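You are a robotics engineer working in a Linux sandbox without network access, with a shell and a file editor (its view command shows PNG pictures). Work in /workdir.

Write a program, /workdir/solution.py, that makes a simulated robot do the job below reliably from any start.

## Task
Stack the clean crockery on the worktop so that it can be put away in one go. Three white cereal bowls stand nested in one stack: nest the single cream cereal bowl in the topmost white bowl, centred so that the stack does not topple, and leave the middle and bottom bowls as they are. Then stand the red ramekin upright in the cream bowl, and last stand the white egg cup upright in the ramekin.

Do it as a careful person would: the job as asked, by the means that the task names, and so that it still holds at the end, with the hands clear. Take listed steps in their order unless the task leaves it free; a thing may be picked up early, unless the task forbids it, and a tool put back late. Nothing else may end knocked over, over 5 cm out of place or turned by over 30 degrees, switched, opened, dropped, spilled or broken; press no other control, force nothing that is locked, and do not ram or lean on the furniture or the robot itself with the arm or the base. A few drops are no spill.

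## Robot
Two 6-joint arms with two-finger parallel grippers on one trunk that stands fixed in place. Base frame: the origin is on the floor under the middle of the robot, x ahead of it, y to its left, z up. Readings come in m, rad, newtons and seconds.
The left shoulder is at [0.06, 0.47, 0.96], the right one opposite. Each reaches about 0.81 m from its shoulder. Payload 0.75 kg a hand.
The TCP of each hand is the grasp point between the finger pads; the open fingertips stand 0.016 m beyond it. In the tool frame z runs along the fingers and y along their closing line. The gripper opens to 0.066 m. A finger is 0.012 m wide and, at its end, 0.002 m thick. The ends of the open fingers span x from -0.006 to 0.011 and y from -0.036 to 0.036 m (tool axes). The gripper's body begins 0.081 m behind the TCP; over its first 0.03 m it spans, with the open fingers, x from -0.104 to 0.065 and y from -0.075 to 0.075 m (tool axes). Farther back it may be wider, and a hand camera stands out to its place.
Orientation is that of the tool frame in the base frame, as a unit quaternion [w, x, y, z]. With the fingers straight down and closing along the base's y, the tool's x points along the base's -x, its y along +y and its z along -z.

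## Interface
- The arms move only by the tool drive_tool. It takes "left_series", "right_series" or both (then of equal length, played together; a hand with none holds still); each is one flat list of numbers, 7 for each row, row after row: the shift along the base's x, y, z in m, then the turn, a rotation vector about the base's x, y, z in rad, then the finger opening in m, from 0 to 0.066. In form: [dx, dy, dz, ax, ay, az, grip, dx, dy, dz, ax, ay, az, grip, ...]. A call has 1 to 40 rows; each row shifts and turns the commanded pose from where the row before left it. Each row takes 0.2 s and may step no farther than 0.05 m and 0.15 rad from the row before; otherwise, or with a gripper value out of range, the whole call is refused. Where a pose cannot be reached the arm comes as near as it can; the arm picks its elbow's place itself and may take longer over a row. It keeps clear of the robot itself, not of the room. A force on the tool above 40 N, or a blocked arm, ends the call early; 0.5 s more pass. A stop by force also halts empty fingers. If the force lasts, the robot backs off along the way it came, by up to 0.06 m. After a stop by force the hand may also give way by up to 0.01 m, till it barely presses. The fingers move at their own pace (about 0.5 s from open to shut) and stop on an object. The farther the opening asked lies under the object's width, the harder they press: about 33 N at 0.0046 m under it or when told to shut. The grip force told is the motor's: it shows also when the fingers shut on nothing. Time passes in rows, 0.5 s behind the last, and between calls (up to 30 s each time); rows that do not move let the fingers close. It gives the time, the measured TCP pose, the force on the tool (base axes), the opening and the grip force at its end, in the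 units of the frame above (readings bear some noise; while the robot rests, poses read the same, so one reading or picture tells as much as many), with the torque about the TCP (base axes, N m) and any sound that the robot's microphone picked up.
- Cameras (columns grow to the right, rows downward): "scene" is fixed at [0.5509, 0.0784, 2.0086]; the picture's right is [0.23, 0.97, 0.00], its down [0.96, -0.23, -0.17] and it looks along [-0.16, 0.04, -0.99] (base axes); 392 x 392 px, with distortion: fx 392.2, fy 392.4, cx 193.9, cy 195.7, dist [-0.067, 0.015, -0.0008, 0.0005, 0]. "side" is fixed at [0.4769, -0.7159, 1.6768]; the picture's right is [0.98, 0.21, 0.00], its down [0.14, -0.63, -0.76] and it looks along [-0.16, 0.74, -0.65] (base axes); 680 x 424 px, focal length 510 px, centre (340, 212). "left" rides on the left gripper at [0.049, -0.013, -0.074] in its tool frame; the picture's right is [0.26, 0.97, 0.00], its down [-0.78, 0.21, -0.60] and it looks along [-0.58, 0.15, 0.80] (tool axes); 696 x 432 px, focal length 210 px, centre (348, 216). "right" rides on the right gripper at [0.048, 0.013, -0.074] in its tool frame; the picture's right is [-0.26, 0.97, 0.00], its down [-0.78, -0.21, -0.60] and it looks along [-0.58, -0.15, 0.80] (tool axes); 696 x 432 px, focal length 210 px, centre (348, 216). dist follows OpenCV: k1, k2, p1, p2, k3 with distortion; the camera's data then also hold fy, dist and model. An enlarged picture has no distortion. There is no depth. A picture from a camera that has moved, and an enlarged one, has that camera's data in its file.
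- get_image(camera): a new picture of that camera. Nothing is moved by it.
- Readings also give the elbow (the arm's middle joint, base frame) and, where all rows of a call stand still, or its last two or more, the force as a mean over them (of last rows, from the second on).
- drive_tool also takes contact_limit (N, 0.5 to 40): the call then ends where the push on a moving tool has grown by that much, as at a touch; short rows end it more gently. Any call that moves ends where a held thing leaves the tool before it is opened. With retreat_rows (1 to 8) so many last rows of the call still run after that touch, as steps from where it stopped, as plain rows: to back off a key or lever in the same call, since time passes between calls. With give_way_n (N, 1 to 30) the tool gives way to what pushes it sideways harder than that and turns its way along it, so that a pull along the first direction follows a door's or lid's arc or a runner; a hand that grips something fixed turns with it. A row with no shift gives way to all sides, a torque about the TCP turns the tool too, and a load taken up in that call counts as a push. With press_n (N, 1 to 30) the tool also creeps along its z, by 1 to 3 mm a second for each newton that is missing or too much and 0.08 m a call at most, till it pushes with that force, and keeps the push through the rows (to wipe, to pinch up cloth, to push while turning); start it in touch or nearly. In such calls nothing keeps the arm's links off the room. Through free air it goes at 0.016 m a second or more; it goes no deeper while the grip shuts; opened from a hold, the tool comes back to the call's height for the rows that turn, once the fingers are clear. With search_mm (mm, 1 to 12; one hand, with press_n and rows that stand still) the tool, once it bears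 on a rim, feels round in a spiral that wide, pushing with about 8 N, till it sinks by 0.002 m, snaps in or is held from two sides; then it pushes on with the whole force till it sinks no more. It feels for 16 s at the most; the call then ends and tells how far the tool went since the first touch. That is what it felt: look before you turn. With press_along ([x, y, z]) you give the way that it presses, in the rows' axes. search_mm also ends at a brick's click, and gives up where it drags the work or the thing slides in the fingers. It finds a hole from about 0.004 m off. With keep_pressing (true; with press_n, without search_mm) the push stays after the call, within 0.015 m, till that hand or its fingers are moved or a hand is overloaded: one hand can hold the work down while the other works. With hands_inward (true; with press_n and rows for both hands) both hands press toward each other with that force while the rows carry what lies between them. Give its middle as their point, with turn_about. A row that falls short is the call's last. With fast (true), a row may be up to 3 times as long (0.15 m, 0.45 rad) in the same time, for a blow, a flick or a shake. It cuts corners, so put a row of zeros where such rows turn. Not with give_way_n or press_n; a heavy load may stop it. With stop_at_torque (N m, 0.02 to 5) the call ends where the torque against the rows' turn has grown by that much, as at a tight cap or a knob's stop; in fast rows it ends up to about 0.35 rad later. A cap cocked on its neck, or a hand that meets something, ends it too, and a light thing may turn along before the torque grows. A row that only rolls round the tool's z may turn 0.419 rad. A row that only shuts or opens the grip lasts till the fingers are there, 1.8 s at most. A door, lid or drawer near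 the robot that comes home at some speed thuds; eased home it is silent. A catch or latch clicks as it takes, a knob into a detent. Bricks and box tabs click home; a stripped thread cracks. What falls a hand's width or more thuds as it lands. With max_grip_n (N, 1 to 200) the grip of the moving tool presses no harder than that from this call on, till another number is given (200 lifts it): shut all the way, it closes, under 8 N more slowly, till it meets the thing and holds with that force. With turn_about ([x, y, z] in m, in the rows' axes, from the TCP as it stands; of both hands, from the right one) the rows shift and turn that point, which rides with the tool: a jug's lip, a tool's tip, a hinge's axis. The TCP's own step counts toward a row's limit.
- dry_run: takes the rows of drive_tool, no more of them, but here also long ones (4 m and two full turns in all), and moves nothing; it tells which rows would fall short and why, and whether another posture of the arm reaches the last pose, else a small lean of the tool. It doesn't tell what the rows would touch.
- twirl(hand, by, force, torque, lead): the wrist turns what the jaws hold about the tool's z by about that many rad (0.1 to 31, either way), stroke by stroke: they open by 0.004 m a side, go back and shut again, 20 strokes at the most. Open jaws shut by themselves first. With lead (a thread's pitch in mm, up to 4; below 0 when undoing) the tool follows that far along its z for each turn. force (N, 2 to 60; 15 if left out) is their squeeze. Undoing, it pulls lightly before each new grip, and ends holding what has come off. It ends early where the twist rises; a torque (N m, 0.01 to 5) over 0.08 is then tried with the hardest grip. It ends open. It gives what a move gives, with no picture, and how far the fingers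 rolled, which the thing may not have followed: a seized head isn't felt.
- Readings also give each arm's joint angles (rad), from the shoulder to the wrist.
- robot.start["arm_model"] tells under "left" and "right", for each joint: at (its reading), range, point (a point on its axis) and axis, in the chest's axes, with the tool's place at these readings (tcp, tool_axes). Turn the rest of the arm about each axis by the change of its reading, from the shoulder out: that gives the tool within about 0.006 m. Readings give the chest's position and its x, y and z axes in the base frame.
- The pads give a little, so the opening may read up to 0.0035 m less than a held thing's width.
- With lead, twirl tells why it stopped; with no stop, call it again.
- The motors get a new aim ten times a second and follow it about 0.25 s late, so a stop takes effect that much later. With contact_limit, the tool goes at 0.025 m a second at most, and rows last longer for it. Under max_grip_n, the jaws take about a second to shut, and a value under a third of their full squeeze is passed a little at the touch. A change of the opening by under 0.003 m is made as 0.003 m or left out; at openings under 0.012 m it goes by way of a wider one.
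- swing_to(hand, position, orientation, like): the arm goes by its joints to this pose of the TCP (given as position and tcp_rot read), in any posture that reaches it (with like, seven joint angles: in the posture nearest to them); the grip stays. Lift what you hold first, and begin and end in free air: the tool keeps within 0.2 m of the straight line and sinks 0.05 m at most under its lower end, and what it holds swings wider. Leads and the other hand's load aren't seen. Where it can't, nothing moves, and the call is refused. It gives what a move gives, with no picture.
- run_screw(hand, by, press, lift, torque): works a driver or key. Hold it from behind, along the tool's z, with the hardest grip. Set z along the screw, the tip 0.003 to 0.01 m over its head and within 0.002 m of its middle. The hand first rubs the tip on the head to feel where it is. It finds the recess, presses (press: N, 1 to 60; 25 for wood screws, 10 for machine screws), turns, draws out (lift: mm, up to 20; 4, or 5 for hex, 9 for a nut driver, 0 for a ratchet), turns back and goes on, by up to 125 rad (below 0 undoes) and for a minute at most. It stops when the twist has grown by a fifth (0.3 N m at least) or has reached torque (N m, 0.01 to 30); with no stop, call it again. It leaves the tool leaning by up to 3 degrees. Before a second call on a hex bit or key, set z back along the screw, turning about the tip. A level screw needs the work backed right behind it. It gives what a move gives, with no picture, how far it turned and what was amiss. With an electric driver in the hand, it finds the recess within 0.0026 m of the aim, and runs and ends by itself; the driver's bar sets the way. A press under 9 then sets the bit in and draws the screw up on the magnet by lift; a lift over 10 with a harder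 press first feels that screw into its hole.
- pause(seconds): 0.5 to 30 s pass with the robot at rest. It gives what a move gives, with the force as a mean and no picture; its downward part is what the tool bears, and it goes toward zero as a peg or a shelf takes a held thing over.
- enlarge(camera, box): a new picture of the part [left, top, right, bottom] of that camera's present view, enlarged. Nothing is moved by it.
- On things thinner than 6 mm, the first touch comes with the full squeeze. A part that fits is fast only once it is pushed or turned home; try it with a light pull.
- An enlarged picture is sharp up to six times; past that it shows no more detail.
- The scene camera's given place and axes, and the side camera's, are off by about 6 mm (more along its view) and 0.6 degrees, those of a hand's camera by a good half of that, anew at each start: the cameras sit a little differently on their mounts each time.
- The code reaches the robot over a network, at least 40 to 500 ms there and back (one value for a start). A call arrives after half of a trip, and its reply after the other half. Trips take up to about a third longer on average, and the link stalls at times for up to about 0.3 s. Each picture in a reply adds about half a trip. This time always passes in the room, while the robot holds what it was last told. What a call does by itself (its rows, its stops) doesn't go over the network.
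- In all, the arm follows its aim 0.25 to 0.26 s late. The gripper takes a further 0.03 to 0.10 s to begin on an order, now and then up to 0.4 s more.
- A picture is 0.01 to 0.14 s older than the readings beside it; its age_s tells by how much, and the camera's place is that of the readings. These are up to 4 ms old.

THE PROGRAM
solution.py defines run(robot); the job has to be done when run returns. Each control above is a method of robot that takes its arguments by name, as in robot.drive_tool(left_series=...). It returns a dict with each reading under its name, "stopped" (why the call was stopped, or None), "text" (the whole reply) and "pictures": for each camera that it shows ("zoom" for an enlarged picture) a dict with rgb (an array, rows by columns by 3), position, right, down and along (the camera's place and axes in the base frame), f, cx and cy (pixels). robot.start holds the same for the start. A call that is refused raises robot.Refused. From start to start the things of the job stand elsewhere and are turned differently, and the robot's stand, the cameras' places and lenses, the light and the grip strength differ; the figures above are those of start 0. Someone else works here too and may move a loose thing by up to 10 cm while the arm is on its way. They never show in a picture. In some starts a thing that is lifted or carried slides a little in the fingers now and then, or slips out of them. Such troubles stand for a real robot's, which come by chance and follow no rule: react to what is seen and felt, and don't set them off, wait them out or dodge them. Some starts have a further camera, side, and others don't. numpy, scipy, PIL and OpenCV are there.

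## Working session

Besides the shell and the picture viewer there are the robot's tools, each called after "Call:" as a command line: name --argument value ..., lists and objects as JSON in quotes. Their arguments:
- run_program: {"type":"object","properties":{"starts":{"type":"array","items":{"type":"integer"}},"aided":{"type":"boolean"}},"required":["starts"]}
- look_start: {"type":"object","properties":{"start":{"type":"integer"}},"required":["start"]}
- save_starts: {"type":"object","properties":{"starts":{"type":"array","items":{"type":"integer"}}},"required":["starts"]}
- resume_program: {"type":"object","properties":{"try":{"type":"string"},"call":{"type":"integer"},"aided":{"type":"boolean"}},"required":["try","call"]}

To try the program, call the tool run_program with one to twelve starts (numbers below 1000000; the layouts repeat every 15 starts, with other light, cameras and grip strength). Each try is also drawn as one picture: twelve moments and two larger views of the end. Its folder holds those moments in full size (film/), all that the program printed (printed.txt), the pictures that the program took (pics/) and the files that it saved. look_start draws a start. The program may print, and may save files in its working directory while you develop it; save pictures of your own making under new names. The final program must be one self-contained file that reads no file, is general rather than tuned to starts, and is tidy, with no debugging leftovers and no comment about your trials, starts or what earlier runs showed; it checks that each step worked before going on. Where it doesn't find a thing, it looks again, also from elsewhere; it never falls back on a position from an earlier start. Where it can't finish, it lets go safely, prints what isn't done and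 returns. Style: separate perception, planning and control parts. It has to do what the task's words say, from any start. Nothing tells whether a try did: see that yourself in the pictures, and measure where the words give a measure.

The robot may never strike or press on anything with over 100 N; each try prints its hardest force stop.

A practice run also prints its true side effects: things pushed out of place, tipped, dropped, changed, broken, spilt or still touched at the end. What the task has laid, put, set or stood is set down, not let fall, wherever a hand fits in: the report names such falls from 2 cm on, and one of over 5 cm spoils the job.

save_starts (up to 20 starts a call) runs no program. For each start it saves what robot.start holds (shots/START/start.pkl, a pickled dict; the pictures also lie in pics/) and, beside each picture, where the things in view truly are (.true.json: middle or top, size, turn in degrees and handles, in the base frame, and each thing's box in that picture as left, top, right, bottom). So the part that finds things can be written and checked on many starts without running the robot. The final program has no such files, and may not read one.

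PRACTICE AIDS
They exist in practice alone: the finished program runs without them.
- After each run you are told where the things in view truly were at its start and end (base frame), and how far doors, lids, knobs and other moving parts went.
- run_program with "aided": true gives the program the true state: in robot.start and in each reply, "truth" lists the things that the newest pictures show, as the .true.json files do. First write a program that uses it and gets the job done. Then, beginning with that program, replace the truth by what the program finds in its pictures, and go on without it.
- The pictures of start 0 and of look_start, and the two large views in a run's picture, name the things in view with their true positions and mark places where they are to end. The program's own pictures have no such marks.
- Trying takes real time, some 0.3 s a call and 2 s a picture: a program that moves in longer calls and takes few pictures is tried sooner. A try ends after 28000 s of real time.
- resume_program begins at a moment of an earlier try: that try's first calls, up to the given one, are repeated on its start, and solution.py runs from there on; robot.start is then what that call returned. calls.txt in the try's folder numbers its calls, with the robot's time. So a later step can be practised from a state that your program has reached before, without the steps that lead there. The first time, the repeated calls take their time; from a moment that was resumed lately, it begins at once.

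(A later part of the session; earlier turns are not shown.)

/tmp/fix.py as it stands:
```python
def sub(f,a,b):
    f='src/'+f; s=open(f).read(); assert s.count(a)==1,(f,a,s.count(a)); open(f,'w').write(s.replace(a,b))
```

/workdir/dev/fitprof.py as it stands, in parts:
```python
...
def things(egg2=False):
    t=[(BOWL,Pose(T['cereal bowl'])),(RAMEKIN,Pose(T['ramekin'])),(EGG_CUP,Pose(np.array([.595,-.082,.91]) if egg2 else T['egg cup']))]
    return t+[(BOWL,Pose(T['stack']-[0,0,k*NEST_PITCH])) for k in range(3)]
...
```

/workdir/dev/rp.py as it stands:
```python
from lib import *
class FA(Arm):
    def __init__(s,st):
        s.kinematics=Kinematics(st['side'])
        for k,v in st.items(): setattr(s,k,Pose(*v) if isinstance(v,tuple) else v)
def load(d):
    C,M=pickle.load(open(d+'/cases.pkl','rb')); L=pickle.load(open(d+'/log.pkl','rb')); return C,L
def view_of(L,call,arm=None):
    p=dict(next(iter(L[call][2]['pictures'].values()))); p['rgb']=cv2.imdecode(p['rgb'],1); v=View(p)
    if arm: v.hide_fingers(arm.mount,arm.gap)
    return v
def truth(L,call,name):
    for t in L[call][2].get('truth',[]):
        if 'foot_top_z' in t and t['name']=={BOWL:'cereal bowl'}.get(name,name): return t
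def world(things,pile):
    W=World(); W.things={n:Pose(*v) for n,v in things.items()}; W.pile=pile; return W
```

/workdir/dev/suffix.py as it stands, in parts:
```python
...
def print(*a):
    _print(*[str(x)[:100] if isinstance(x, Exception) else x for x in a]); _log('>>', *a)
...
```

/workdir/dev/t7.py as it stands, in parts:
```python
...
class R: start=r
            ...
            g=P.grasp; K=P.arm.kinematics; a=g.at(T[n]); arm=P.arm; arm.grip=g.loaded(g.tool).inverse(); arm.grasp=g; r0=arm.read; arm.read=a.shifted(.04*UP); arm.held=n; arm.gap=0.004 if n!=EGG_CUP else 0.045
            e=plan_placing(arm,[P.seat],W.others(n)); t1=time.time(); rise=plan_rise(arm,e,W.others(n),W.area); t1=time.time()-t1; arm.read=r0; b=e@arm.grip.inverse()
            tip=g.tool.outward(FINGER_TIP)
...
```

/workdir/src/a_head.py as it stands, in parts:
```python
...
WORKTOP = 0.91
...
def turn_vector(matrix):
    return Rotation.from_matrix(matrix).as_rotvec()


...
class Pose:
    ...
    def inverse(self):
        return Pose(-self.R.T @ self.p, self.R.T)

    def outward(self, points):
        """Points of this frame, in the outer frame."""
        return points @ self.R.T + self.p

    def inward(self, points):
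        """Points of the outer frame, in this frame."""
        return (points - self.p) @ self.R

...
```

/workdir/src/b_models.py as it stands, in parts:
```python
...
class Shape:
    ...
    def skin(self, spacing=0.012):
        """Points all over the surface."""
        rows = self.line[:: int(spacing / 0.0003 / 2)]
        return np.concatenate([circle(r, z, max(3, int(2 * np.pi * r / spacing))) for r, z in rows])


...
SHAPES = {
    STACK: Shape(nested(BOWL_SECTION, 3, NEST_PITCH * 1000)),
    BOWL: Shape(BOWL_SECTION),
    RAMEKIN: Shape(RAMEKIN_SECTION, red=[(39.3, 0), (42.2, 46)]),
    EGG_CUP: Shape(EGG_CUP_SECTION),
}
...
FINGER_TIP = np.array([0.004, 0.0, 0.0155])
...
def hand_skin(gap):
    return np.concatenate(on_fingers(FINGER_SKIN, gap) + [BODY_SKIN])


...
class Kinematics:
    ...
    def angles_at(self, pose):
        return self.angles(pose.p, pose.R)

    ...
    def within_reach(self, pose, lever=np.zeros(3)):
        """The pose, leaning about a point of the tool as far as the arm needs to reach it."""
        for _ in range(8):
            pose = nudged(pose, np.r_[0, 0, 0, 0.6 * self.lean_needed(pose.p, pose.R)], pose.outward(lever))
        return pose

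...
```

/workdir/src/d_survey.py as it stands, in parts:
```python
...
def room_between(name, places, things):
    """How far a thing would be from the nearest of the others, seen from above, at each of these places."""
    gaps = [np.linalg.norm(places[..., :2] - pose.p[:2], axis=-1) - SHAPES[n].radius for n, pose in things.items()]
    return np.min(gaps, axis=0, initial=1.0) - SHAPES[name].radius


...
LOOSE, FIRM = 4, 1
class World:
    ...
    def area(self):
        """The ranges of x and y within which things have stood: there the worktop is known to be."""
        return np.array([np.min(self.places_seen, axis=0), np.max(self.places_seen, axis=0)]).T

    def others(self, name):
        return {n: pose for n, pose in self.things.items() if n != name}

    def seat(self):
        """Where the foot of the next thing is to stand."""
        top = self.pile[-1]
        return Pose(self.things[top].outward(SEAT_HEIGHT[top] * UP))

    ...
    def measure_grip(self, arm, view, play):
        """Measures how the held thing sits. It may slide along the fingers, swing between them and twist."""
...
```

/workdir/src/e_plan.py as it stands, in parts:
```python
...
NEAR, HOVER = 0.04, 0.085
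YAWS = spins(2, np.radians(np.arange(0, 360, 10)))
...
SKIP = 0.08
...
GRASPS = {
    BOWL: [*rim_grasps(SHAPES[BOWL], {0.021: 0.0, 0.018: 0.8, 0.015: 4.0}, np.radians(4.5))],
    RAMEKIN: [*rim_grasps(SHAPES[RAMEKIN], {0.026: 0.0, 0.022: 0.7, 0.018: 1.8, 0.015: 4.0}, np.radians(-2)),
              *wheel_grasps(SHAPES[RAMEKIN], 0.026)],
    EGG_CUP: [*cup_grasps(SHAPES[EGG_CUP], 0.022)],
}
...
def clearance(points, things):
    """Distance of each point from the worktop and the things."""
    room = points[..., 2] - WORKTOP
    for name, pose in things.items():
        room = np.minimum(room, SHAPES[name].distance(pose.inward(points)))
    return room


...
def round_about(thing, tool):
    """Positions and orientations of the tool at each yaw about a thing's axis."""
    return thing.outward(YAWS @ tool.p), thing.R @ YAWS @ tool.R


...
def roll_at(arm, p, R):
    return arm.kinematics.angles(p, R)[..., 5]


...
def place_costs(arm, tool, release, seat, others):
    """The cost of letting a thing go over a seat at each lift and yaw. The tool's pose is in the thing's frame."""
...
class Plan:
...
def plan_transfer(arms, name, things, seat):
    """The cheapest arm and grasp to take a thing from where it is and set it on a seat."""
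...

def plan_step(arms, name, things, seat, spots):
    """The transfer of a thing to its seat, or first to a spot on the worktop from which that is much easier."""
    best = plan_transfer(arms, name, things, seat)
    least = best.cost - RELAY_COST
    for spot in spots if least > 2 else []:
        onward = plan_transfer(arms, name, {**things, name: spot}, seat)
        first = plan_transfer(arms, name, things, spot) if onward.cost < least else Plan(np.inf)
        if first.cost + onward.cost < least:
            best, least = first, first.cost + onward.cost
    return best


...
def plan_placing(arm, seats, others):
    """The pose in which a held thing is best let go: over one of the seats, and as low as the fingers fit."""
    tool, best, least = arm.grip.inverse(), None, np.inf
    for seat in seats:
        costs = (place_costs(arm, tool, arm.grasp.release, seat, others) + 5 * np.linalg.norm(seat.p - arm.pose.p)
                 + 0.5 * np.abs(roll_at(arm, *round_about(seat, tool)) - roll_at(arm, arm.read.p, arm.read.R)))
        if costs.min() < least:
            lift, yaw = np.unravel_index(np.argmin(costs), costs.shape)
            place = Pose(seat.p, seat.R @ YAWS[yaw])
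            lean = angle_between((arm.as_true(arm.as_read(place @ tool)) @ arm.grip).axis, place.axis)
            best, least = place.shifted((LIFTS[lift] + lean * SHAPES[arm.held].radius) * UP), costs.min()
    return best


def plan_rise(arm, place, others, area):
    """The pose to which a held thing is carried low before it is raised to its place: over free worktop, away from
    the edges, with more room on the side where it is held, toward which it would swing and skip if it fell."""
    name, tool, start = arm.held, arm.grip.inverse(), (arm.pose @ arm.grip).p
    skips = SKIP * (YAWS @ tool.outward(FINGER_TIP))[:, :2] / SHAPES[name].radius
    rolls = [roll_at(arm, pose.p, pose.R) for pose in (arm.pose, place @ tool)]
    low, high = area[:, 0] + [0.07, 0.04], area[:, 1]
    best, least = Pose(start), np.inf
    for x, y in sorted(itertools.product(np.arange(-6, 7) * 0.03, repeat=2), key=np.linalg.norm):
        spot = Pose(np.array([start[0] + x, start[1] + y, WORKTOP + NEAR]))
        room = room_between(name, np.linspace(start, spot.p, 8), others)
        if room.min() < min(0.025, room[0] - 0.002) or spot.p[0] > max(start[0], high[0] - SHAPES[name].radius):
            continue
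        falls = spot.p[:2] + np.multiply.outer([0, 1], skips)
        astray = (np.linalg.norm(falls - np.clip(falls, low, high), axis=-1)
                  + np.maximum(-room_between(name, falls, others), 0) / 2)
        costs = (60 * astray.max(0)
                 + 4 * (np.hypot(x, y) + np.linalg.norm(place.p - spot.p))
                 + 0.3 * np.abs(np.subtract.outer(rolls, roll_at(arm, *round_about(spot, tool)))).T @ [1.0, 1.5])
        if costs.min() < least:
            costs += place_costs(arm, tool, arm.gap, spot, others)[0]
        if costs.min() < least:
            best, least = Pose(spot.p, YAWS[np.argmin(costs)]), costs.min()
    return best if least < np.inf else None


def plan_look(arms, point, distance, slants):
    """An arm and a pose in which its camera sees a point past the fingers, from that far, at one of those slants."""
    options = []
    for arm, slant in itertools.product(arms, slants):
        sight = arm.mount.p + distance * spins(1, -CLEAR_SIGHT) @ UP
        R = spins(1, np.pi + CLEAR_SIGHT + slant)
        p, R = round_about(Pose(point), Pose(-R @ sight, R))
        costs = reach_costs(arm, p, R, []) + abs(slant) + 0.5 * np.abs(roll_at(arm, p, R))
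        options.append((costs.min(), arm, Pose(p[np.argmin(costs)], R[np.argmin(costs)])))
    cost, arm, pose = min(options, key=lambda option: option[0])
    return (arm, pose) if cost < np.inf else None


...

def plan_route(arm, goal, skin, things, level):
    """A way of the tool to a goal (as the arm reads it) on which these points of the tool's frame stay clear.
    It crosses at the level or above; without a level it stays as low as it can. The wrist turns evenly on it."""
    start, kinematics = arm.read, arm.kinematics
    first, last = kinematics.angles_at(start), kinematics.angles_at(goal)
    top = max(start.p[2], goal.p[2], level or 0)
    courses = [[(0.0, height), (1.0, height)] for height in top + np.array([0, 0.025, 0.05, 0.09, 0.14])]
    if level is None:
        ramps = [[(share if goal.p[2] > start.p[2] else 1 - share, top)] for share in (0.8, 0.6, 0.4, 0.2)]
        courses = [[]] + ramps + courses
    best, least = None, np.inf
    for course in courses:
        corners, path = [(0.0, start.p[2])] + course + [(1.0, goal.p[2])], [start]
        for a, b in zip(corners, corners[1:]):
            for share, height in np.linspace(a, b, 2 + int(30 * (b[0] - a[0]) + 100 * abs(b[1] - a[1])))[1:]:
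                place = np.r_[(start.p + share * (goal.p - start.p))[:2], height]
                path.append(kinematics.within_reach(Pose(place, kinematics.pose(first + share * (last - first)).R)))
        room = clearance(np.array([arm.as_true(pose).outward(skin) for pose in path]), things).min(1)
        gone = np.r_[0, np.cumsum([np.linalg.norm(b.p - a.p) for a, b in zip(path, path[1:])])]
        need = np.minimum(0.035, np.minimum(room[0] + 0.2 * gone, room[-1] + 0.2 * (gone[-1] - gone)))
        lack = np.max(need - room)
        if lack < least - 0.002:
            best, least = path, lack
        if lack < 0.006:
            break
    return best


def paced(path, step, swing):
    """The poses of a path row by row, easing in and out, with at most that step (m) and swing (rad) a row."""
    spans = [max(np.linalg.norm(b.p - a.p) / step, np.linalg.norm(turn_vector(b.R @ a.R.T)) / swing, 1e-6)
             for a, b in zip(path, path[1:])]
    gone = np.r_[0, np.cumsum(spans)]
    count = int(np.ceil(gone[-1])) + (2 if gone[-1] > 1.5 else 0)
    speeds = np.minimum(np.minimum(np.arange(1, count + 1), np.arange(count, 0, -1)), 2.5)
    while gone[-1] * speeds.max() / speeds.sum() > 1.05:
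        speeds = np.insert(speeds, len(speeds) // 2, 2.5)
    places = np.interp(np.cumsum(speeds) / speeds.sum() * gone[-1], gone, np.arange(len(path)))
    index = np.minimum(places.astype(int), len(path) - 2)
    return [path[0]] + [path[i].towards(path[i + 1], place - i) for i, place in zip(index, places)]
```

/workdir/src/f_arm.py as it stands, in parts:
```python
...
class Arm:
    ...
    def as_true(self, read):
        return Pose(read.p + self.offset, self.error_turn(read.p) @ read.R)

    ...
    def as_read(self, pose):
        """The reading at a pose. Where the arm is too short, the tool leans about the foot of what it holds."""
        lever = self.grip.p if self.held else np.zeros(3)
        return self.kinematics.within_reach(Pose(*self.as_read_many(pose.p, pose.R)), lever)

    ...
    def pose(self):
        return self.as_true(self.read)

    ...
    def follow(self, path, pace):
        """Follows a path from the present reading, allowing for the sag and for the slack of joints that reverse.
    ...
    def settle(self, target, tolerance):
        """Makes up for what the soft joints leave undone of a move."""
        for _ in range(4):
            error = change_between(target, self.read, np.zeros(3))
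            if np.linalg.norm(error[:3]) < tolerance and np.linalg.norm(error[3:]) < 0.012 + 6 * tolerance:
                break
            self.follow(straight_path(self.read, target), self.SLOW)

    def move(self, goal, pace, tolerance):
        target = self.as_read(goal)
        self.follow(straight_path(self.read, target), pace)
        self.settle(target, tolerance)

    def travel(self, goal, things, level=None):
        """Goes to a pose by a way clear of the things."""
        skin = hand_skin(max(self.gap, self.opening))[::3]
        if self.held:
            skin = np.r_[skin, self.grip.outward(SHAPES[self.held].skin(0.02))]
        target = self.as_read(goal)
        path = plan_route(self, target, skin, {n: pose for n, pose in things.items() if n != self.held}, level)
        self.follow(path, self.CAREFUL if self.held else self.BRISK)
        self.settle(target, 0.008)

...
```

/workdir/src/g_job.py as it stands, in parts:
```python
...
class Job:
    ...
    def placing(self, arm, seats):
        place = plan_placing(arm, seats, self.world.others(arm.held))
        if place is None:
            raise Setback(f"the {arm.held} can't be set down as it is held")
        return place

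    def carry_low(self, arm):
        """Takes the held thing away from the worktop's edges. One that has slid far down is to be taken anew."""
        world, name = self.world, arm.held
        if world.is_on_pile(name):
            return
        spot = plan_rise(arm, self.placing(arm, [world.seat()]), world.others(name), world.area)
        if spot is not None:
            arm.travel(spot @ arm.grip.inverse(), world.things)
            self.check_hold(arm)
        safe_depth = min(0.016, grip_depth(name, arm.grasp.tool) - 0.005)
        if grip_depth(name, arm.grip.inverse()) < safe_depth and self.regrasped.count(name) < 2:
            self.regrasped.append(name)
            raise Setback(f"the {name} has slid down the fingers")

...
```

```bash
cd /workdir/dev; cat > t43.py <<'E'
from rp import *
CASES=[('018_start66',26),('018_start67',23),('023_start114',116),('023_start115',37),('023_start117',22),('023_start121',24)]
def state(d,call):
    C,L=load('/workdir/runs/'+d); c=[c for c in C if c[0]=='grip' and c[2]==call][0]
    arm=FA(c[3]); W=world(c[4],c[5]); name=arm.held
    W.places_seen=[p[0][:2] for x in C if x[2]<=call for n,p in x[4].items() if x[0]=='locate' and abs(p[0][2]-WORKTOP)<1e-6]
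    W.measure_grip(arm,view_of(L,call,arm),LOOSE); arm.grasp=GRASPS[name][0]; arm.opening=0.0
    return arm,W,name
if __name__=='__main__':
  for d,call in CASES:
    arm,W,name=state(d,call); others=W.others(name)
    place=plan_placing(arm,[W.seat()],others); t0=time.time(); spot=plan_rise(arm,place,others,W.area); t0=time.time()-t0
    if spot is None: print(d,'none'); continue
    start=arm.pose@arm.grip
    hs=hand_skin(arm.gap)[::3]; ts=arm.grip.outward(SHAPES[name].skin(0.02))
    goal=arm.as_read(spot@arm.grip.inverse()); path=plan_route(arm,goal,np.r_[hs,ts],others,None)
    K=arm.kinematics; a,b=K.angles_at(arm.read),K.angles_at(goal)
    flat=[arm.as_true(K.within_reach(Pose(arm.read.p+s*(goal.p-arm.read.p),K.pose(a+s*(b-a)).R))) for s in np.linspace(0,1,9)]
    print(d,name,start.p*1e3,'->',spot.p*1e3,'turn %.0f'%np.degrees(np.linalg.norm(turn_vector(spot.R@start.R.T))),'up %.0f'%((max(p.p[2] for p in path)-arm.read.p[2])*1e3),'%.1fs'%t0,'stack',W.things[STACK].p[:2]*1e3,'area',(W.area*1e3).round().tolist())
    print('   hand',np.round([clearance(p.outward(hs),others).min()*1e3 for p in flat]),'thing',np.round([clearance(p.outward(ts),others).min()*1e3 for p in flat]))
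E
python3 t43.py
```

```text
018_start66 cream bowl [551.2 -65.3 945.4] -> [551.2 -65.3 950. ] turn 28 up 0 0.0s stack [ 448.4 -216.9] area [[388.0, 552.0], [-407.0, -7.0]]
   hand [51. 49. 47. 43. 41. 39. 35. 30. 28.] thing [33. 34. 34. 35. 36. 37. 38. 37. 36.]
018_start67 cream bowl [410.2 194.3 938. ] -> [410.2 194.3 950. ] turn 72 up 56 0.1s stack [383.7  19.7] area [[330.0, 506.0], [-211.0, 252.0]]
   hand [70. 73. 77. 85. 87. 87. 88. 89. 90.] thing [26. 23. 22. 22. 23. 22. 22. 26. 30.]
023_start114 ramekin [ 307.7 -416.   949.4] -> [ 457.7 -386.   950. ] turn 30 up 141 0.2s stack [ 372.  -255.3] area [[309.0, 532.0], [-416.0, 117.0]]
   hand [44. 26. 21. 20. 19. 17. 16. 14. 17.] thing [39. 39. 38. 33. 28. 28. 29. 33. 30.]
023_start115 cream bowl [390.8  25.7 939.2] -> [480.8  25.7 950. ] turn 33 up 55 0.1s stack [ 391.5 -139.5] area [[379.0, 556.0], [-400.0, 121.0]]
   hand [51. 37. 27. 19. 13. 11. 11. 12. 11.] thing [20. 21. 24. 26. 29. 32. 35. 37. 40.]
023_start117 cream bowl [376.2 159.5 935.6] -> [436.2 159.5 950. ] turn 31 up 99 0.1s stack [387.5  -6.9] area [[323.0, 547.0], [-225.0, 240.0]]
   hand [54. 57. 61. 65. 70. 74. 76. 79. 82.] thing [16. 16. 16. 16. 17. 18. 21. 24. 26.]Traceback (most recent call last):
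  File "/workdir/dev/t43.py", line 12, in <module>
    place=plan_placing(arm,[W.seat()],others); t0=time.time(); spot=plan_rise(arm,place,others,W.area); t0=time.time()-t0
                                                                    ~~~~~~~~~^^^^^^^^^^^^^^^^^^^^^^^^^
  File "<string>", line 1253, in plan_rise
TypeError: unsupported operand type(s) for @: 'NoneType' and 'Pose'
```

```bash
cd /workdir; grep -v '^   #' runs/023_start115/dev.txt | tail -12 | cut -c1-200; grep -c . runs/023_start115/dev.txt; grep -B1 -A3 "Setback: the cream bowl has slid" runs/023_start119/dev.txt | cut -c1-190 | head -12
```

```text
P51 survey missing ['cream bowl'] {} ['TRUE [ 198. -270.   34.] tilt 0']
>> Setback: the cream bowl can't be found
P52 survey missing ['cream bowl'] {'ramek': [379.0, -354.0, 0], 'egg c': [556.0, -400.0, 0]} ['TRUE [ 198. -270.   34.] tilt 0', 'TRUE [ 383. -344.  933.] tilt 0', 'TRUE [ 557. -390.  941.] tilt 0']
P53 survey missing ['cream bowl'] {} ['TRUE [ 198. -270.   34.] tilt 0']
P54 survey missing ['cream bowl'] {} ['TRUE [ 198. -270.   34.] tilt 0']
P55 locate True white 0.94/80 fits 1 offset [ -0.5 -10.6  -3.2] change [ 2.5 -2.   0.7] twist [-0.3  0.2 -0.9] 
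P55 survey missing ['cream bowl'] {} ['TRUE [ 198. -270.   34.] tilt 0']
P56 locate True white 0.95/92 fits 3 offset [ -6.6 -10.4  -5.4] change [-9.9  6.4  0.1] twist [-1.6  2.3  0.4] 
P56 survey missing [] {'cream': [805.0, -142.0, 0]} ['TRUE [ 198. -270.   34.] tilt 0']
>> Setback: no hand can take the cream bowl where it is
>> Not done: the cream bowl is not on the pile; the ramekin is not on the pile; the egg cup is not on the pile.
>> end t605 calls 148 pictures 56 cpu 323
185
P17 grip True cream 0.91/142 fits 6 centre [466.7  18.6 974.5] tilt 1.8 slid [0.9 0.2 6.8] [-1.3 -0.2 -0.1] depth 10.8 TRUE [484.  18. 974.] tilt 2
>> Setback: the cream bowl has slid down the fingers
P18 grip True cream 0.93/138 fits 1 centre [467.2  18.3 975. ] tilt 1.7 slid [ 0.1  0.1 -0.4] [0.1 0.1 0.2] depth 11.1 TRUE [485.  17. 974.] tilt 2
   #49 t99 r rows 15 want [-118.2   41.1   -3.1] miss [-0.5  2.6 -9. ]  [ 298.    35.2 1004.8] gap 2.9 f 33 F [11. 26.  1.]  
   #50 t101 r rows 4 want [ 0.5 -2.6  9. ] miss [-1.4 -0.5  0.1]  [ 297.1   32.1 1013.9] gap 2.9 f 33 F [10. 26.  2.]  
--
P29 grip True cream 0.97/119 fits 6 centre [412.3  46.3 974.3] tilt 1.0 slid [-0.9  0.1  5.9] [-0.6  0.   0. ] depth 12.1 TRUE [430.  49. 974.] tilt 2
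>> Setback: the cream bowl has slid down the fingers
P30 grip True cream 0.98/120 fits 1 centre [412.3  46.2 975.7] tilt 0.9 slid [-0.  0.  0.] [-0.   0.1 -0. ] depth 12.0 TRUE [430.  49. 976.] tilt 2
   #84 t162 r rows 15 want [-102.8   22.2   -2.8] miss [-2.8  1.8 -0.3]  [ 313.1    5.5 1012.3] gap 2.9 f 33 F [11. 26.  3.]  
P31 grip True cream 0.99/123 fits 1 centre [349.9  53.  973.9] tilt 1.6 slid [-0.   0.1 -0.1] [-0.1 -0.  -0.1] depth 12.1 TRUE [369.  52. 972.] tilt 2
```

```bash
cd /workdir; cp -r src dev/src_v7; cat > /tmp/t.py <<'E'
exec(open('/tmp/fix.py').read())
e,f,g='e_plan.py','f_arm.py','g_job.py'
s=open('src/'+e).read()
# routes
a=s.index('def plan_route('); b=s.index('def paced(')
s=s[:a]+'''def path_by(arm, goal, course):
    """The arm's readings on the way to a goal, by a course of (share of the way, height). The wrist turns evenly."""
    start, kinematics = arm.read, arm.kinematics
    first, last = kinematics.angles_at(start), kinematics.angles_at(goal)
    corners, path = [(0.0, start.p[2])] + course + [(1.0, goal.p[2])], [start]
    for a, b in zip(corners, corners[1:]):
        for share, height in np.linspace(a, b, 2 + int(30 * (b[0] - a[0]) + 100 * abs(b[1] - a[1])))[1:]:
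            place = np.r_[(start.p + share * (goal.p - start.p))[:2], height]
            path.append(kinematics.within_reach(Pose(place, kinematics.pose(first + share * (last - first)).R)))
    return path


def room_along(arm, path, things):
    """How far the hand and what it holds are from everything else, at each pose of a path."""
    skin = hand_skin(max(arm.gap, arm.opening))[::3]
    if arm.held:
        skin = np.r_[skin, arm.grip.outward(SHAPES[arm.held].skin(0.02))]
    others = {n: pose for n, pose in things.items() if n != arm.held}
    return clearance(np.array([arm.as_true(pose).outward(skin) for pose in path]), others).min(1)


def plan_route(arm, goal, things, level):
    """A path to a goal (as the arm reads it) with ample room. It crosses at the level or above;
    without a level it stays as low as it can."""
    top = max(arm.read.p[2], goal.p[2], level or 0)
    courses = [[(0.0, height), (1.0, height)] for height in top + np.array([0, 0.025, 0.05, 0.09, 0.14])]
    if level is None:
        ramps = [[(share if goal.p[2] > arm.read.p[2] else 1 - share, top)] for share in (0.8, 0.6, 0.4, 0.2)]
        courses = [[]] + ramps + courses
    best, least = None, np.inf
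    for course in courses:
        path = path_by(arm, goal, course)
        room = room_along(arm, path, things)
        gone = np.r_[0, np.cumsum([np.linalg.norm(b.p - a.p) for a, b in zip(path, path[1:])])]
        need = np.minimum(AMPLE_ROOM, np.minimum(room[0] + 0.2 * gone, room[-1] + 0.2 * (gone[-1] - gone)))
        lack = np.max(need - room)
        if lack < least - 0.002:
            best, least = path, lack
        if lack < 0.006:
            break
    return best


'''+s[b:]
a=s.index('def plan_rise('); b=s.index('def plan_look(')
rise='''def plan_low_carry(arm, place, others, area):
    """The level path by which a held thing goes to where it is raised to its place: over free worktop, away from
    the edges, with more room on the side where it is held, toward which it would swing and skip if it fell."""
    name, tool, start = arm.held, arm.grip.inverse(), (arm.pose @ arm.grip).p
    skips = SKIP * (YAWS @ tool.outward(FINGER_TIP))[:, :2] / SHAPES[name].radius
    rolls = [roll_at(arm, pose.p, pose.R) for pose in (arm.pose, place @ tool)]
    low, high = area[:, 0] + [0.07, 0.04], area[:, 1]
    options = []
    for x, y in itertools.product(np.arange(-6, 7) * 0.03, repeat=2):
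        spot = Pose(np.array([start[0] + x, start[1] + y, WORKTOP + NEAR]))
        room = room_between(name, np.linspace(start, spot.p, 8), others)
        if room.min() < min(0.025, room[0] - 0.002) or spot.p[0] > max(start[0], high[0] - SHAPES[name].radius):
            continue
        falls = spot.p[:2] + np.multiply.outer([0, 1], skips)
        astray = (np.linalg.norm(falls - np.clip(falls, low, high), axis=-1)
                  + np.maximum(-room_between(name, falls, others), 0) / 2)
        turns = np.abs(np.subtract.outer(rolls, roll_at(arm, *round_about(spot, tool)))).T
        costs = 60 * astray.max(0) + 4 * (np.hypot(x, y) + np.linalg.norm(place.p - spot.p)) + turns @ [0.3, 0.45]
        options.append((costs, spot))
    best, least = None, np.inf
    for costs, spot in sorted(options, key=lambda option: option[0].min()):
        if costs.min() >= least:
            break
        costs = costs + place_costs(arm, tool, arm.gap, spot, others)[0]
        for yaw in np.argsort(costs)[:6]:
            if costs[yaw] < least:
                path = path_by(arm, arm.as_read(Pose(spot.p, YAWS[yaw]) @ tool), [])
                room = room_along(arm, path, others)
                if room.min() > min(LEAST_ROOM, room[0] - 0.003):
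                    best, least = path, costs[yaw]
    return best


'''
s=s[:a]+s[b:]
b=s.index('def paced('); s=s[:b]+rise+s[b:]
open('src/'+e,'w').write(s)
sub(e,"LIFTS = ","LEAST_ROOM, AMPLE_ROOM = 0.017, 0.035\nLIFTS = ")
sub(e,'''def plan_step(arms''','''def edge_cost(name, spot, things):
    """The cost of standing a thing near the worktop's front edge, which may lie right before the foremost thing."""
    front = min(pose.p[0] - SHAPES[n].radius for n, pose in things.items())
    return 25 * max(front + SHAPES[name].radius + 0.06 - spot.p[0], 0)


def plan_step(arms''')
sub(e,"""        onward = plan_transfer(arms, name, {**things, name: spot}, seat)
        first = plan_transfer(arms, name, things, spot) if onward.cost < least else Plan(np.inf)
        if first.cost + onward.cost < least:
            best, least = first, first.cost + onward.cost
""","""        onward = edge_cost(name, spot, things) + plan_transfer(arms, name, {**things, name: spot}, seat).cost
        first = plan_transfer(arms, name, things, spot) if onward < least else Plan(np.inf)
        if first.cost + onward < least:
            best, least = first, first.cost + onward
""")
sub(e,"""        costs = (place_costs(arm, tool, arm.grasp.release, seat, others) + 5 * np.linalg.norm(seat.p - arm.pose.p)
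                 + 0.5""","""        costs = (place_costs(arm, tool, arm.grasp.release, seat, others) + edge_cost(arm.held, seat, others)
                 + 15 * np.linalg.norm(seat.p - (arm.pose @ arm.grip).p)
                 + 0.5""")
sub(f,'''        skin = hand_skin(max(self.gap, self.opening))[::3]
        if self.held:
            skin = np.r_[skin, self.grip.outward(SHAPES[self.held].skin(0.02))]
        target = self.as_read(goal)
        path = plan_route(self, target, skin, {n: pose for n, pose in things.items() if n != self.held}, level)
        self.follow(path, self.CAREFUL if self.held else self.BRISK)
''','''        target = self.as_read(goal)
        self.follow(plan_route(self, target, things, level), self.CAREFUL if self.held else self.BRISK)
''')
sub(g,"""        spot = plan_rise(arm, self.placing(arm, [world.seat()]), world.others(name), world.area)
        if spot is not None:
            arm.travel(spot @ arm.grip.inverse(), world.things)
""","""        path = plan_low_carry(arm, self.placing(arm, [world.seat()]), world.others(name), world.area)
        if path is not None:
            arm.follow(path, arm.CAREFUL)
            arm.settle(path[-1], 0.008)
""")
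E
python3 /tmp/t.py; ./mk.sh; cd dev; cat > t44.py <<'E'
from t43 import *
for d,call in CASES+[('023_start119',45),('021_start102',None),('021_start109',None),('021_start112',None)]:
  C,L=load('/workdir/runs/'+d); G=[c for c in C if c[0]=='grip']
  calls=[call] if call in [c[2] for c in G] else [b[2] for a,b in zip(G,G[1:]) if a[6][0]==4 and b[6][0]==4 and b[2]-a[2]<7]
  for call in calls:
    arm,W,name=state(d,call); others=W.others(name)
    place=plan_placing(arm,[W.seat()],others)
    if place is None: print(d,'no place'); continue
    t0=time.time(); path=plan_low_carry(arm,place,others,W.area); t0=time.time()-t0
    if path is None: print(d,'none',t0); continue
    start=arm.pose@arm.grip; spot=arm.as_true(path[-1])@arm.grip; side=spot.R@arm.grip.inward(FINGER_TIP)
    print(d[4:],name[:4],start.p[:2]*1e3,'->',spot.p[:2]*1e3,'turn %.0f side %.0f'%(np.degrees(np.linalg.norm(turn_vector(spot.R@start.R.T))),np.degrees(np.arctan2(side[1],side[0]))),'%.1fs'%t0,'room',np.round(room_along(arm,path,others)[::6]*1e3))
E
python3 t44.py; sed -i 's/plan_rise(arm,e,W.others(n),W.area)/None/' t7.py
```

```text
start66 crea [551.2 -65.3] -> [551.2 -65.3] turn 28 side -171 0.1s room [33. 34. 35. 36. 34. 28.]
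start67 crea [410.2 194.3] -> [410.  194.5] turn 72 side 102 0.2s room [26. 22. 22. 21. 22. 29.]
start114 rame [ 307.7 -416. ] -> [ 427.7 -446. ] turn 30 side 179 1.5s room [39. 27. 21. 20. 20. 19.]
start115 crea [390.8  25.7] -> [450.9  55.7] turn 43 side -99 0.3s room [20. 27. 28. 23. 24. 25.]
start117 crea [376.2 159.5] -> [436.2 159.6] turn 31 side 128 0.1s room [16. 16. 16. 18. 21. 26.]
023_start121 no place
start119 crea [346.4  49.9] -> [466.4  20. ] turn 21 side -150 0.1s room [32. 30. 30. 25. 19. 18.]
start102 crea [410.3 248.7] -> [470.2 158.9] turn 52 side 140 0.1s room [27. 27. 28. 31. 35. 34.]
start102 rame [ 333.4 -217. ] -> [ 453.4 -187. ] turn 21 side 139 0.1s room [34. 35. 36. 30. 34. 25.]
start102 egg  [ 557.9 -166.1] -> [ 527.9 -166.2] turn 4 side 26 1.0s room [34. 34. 34. 35. 36. 37.]
start109 crea [369.5 186.3] -> [429.5  96.3] turn 21 side 129 0.1s room [23. 25. 29. 32. 35. 39.]
start109 rame [ 314.  -325.9] -> [ 434.  -205.8] turn 60 side -131 0.4s room [38. 38. 30. 20. 19. 19.]
start109 egg  [ 512.3 -263.7] -> [ 452.3 -203.7] turn 10 side 27 0.1s room [33. 35. 36. 37. 39. 38.]
start112 crea [494.1 267.4] -> [494.1 207.4] turn 10 side 169 0.1s room [34. 35. 36. 37. 39. 40.]
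start112 rame [ 331.2 -193.2] -> [ 451.2 -133.2] turn 30 side 128 0.1s room [37. 38. 38. 39. 39. 32.]
start112 egg  [516.3 -25.2] -> [486.2 -55.2] turn 11 side 60 0.2s room [22. 21. 21. 22. 23. 25.]
start112 egg  [482.5 -60.7] -> [482.4 -60.7] turn 1 side 56 0.1s room [26. 26. 26. 26. 26. 26.]
```

```bash
cd /workdir/dev; timeout 500 python3 t7.py 1 2 3 6 9 10 13 14 2>&1 | grep crea | sed 's/span.*room/room/; s/NO RISE//' | cut -c1-150
```

```text
1 cream r cost 3.5 d18 skew +10/+1 open 34 at -171 room 29 4 4 4s 
2 cream r cost 3.9 d18 skew -30/+1 open 34 at  -97 room 24 2 10 4s 
3 cream l cost 1.2 d21 skew -20/-1 open 34 at +118 room 40 42 9 5s RELAY [0.62 0.14]->[0.44 0.02]
3 cream r cost 2.1 d18 skew -10/+1 open 34 at -119 room 44 4 0 0s 
6 cream r cost 2.6 d18 skew -10/+1 open 34 at -129 room 14 4 3 0s 
9 cream r cost 1.8 d18 skew -10/+1 open 34 at -109 room 44 4 12 0s 
10 cream l cost 5.7 d18 skew -30/-1 open 34 at +157 room 43 2 11 6s 
13 cream l cost 0.6 d21 skew -0/-1 open 34 at +150 room 42 44 5 2s RELAY [0.52 0.06]->[0.43 0.02]
13 cream r cost 2.7 d18 skew -0/+1 open 34 at -160 room 23 5 0 0s 
14 cream l cost 4.6 d18 skew -30/-1 open 34 at  +97 room 43 2 12 6s 
```

```bash
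cd /workdir; cat > /tmp/t.py <<'E'
exec(open('/tmp/fix.py').read())
e,f,g='e_plan.py','f_arm.py','g_job.py'
sub(e,'''def plan_route(arm, goal, things, level):
    """A path to a goal (as the arm reads it) with ample room. It crosses at the level or above;
    without a level it stays as low as it can."""
''','''def can_stay_low(arm, goal, things):
    """Whether the direct path to a goal is about level, and no tighter than it may be or than its start is."""
    room = room_along(arm, path_by(arm, goal, []), things)
    return abs(goal.p[2] - arm.read.p[2]) < NEAR and room.min() > min(LEAST_ROOM, room[0] - 0.003)


def plan_route(arm, goal, things, level):
    """A path to a goal (as the arm reads it). It crosses with ample room at the level or above;
    without a level it stays as low as it can."""
    if level is None and can_stay_low(arm, goal, things):
        return path_by(arm, goal, [])
''')
sub(e,'''"""The level path by which a held thing goes to where it is raised to its place: over free worktop, away from
    the edges, with''','''"""The pose to which a held thing is carried low before it is raised to its place: over free worktop, away from
    the edges, with''')
sub(e,'''            if costs[yaw] < least:
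                path = path_by(arm, arm.as_read(Pose(spot.p, YAWS[yaw]) @ tool), [])
                room = room_along(arm, path, others)
                if room.min() > min(LEAST_ROOM, room[0] - 0.003):
                    best, least = path, costs[yaw]
''','''            pose = Pose(spot.p, YAWS[yaw])
            if costs[yaw] < least and can_stay_low(arm, arm.as_read(pose @ tool), others):
                best, least = pose, costs[yaw]
''')
sub(g,"""        path = plan_low_carry(arm, self.placing(arm, [world.seat()]), world.others(name), world.area)
        if path is not None:
            arm.follow(path, arm.CAREFUL)
            arm.settle(path[-1], 0.008)
""","""        spot = plan_low_carry(arm, self.placing(arm, [world.seat()]), world.others(name), world.area)
        if spot is not None:
            arm.travel(spot @ arm.grip.inverse(), world.things)
""")
E
python3 /tmp/t.py; ./mk.sh; cd dev; sed -i 's/    if path is None: print(d,.none.,t0); continue/    if path is None: print(d,"none",t0); continue\n    path=plan_route(arm,arm.as_read(path@arm.grip.inverse()),W.things,None)/' t44.py; python3 t44.py | head -7; awk 'length>120{print FILENAME":"FNR}' ../src/*.py
```

```text
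start66 crea [551.2 -65.3] -> [551.2 -65.3] turn 28 side -171 0.1s room [33. 34. 35. 36. 34. 28.]
start67 crea [410.2 194.3] -> [410.  194.5] turn 72 side 102 0.2s room [26. 22. 22. 21. 22. 29.]
start114 rame [ 307.7 -416. ] -> [ 427.7 -446. ] turn 30 side 179 1.8s room [39. 27. 21. 20. 20. 19.]
start115 crea [390.8  25.7] -> [450.9  55.7] turn 43 side -99 0.4s room [20. 27. 28. 23. 24. 25.]
start117 crea [376.2 159.5] -> [436.2 159.6] turn 31 side 128 0.1s room [16. 16. 16. 18. 21. 26.]
023_start121 no place
start119 crea [346.4  49.9] -> [466.4  20. ] turn 21 side -150 0.2s room [32. 30. 30. 25. 19. 18.]
```

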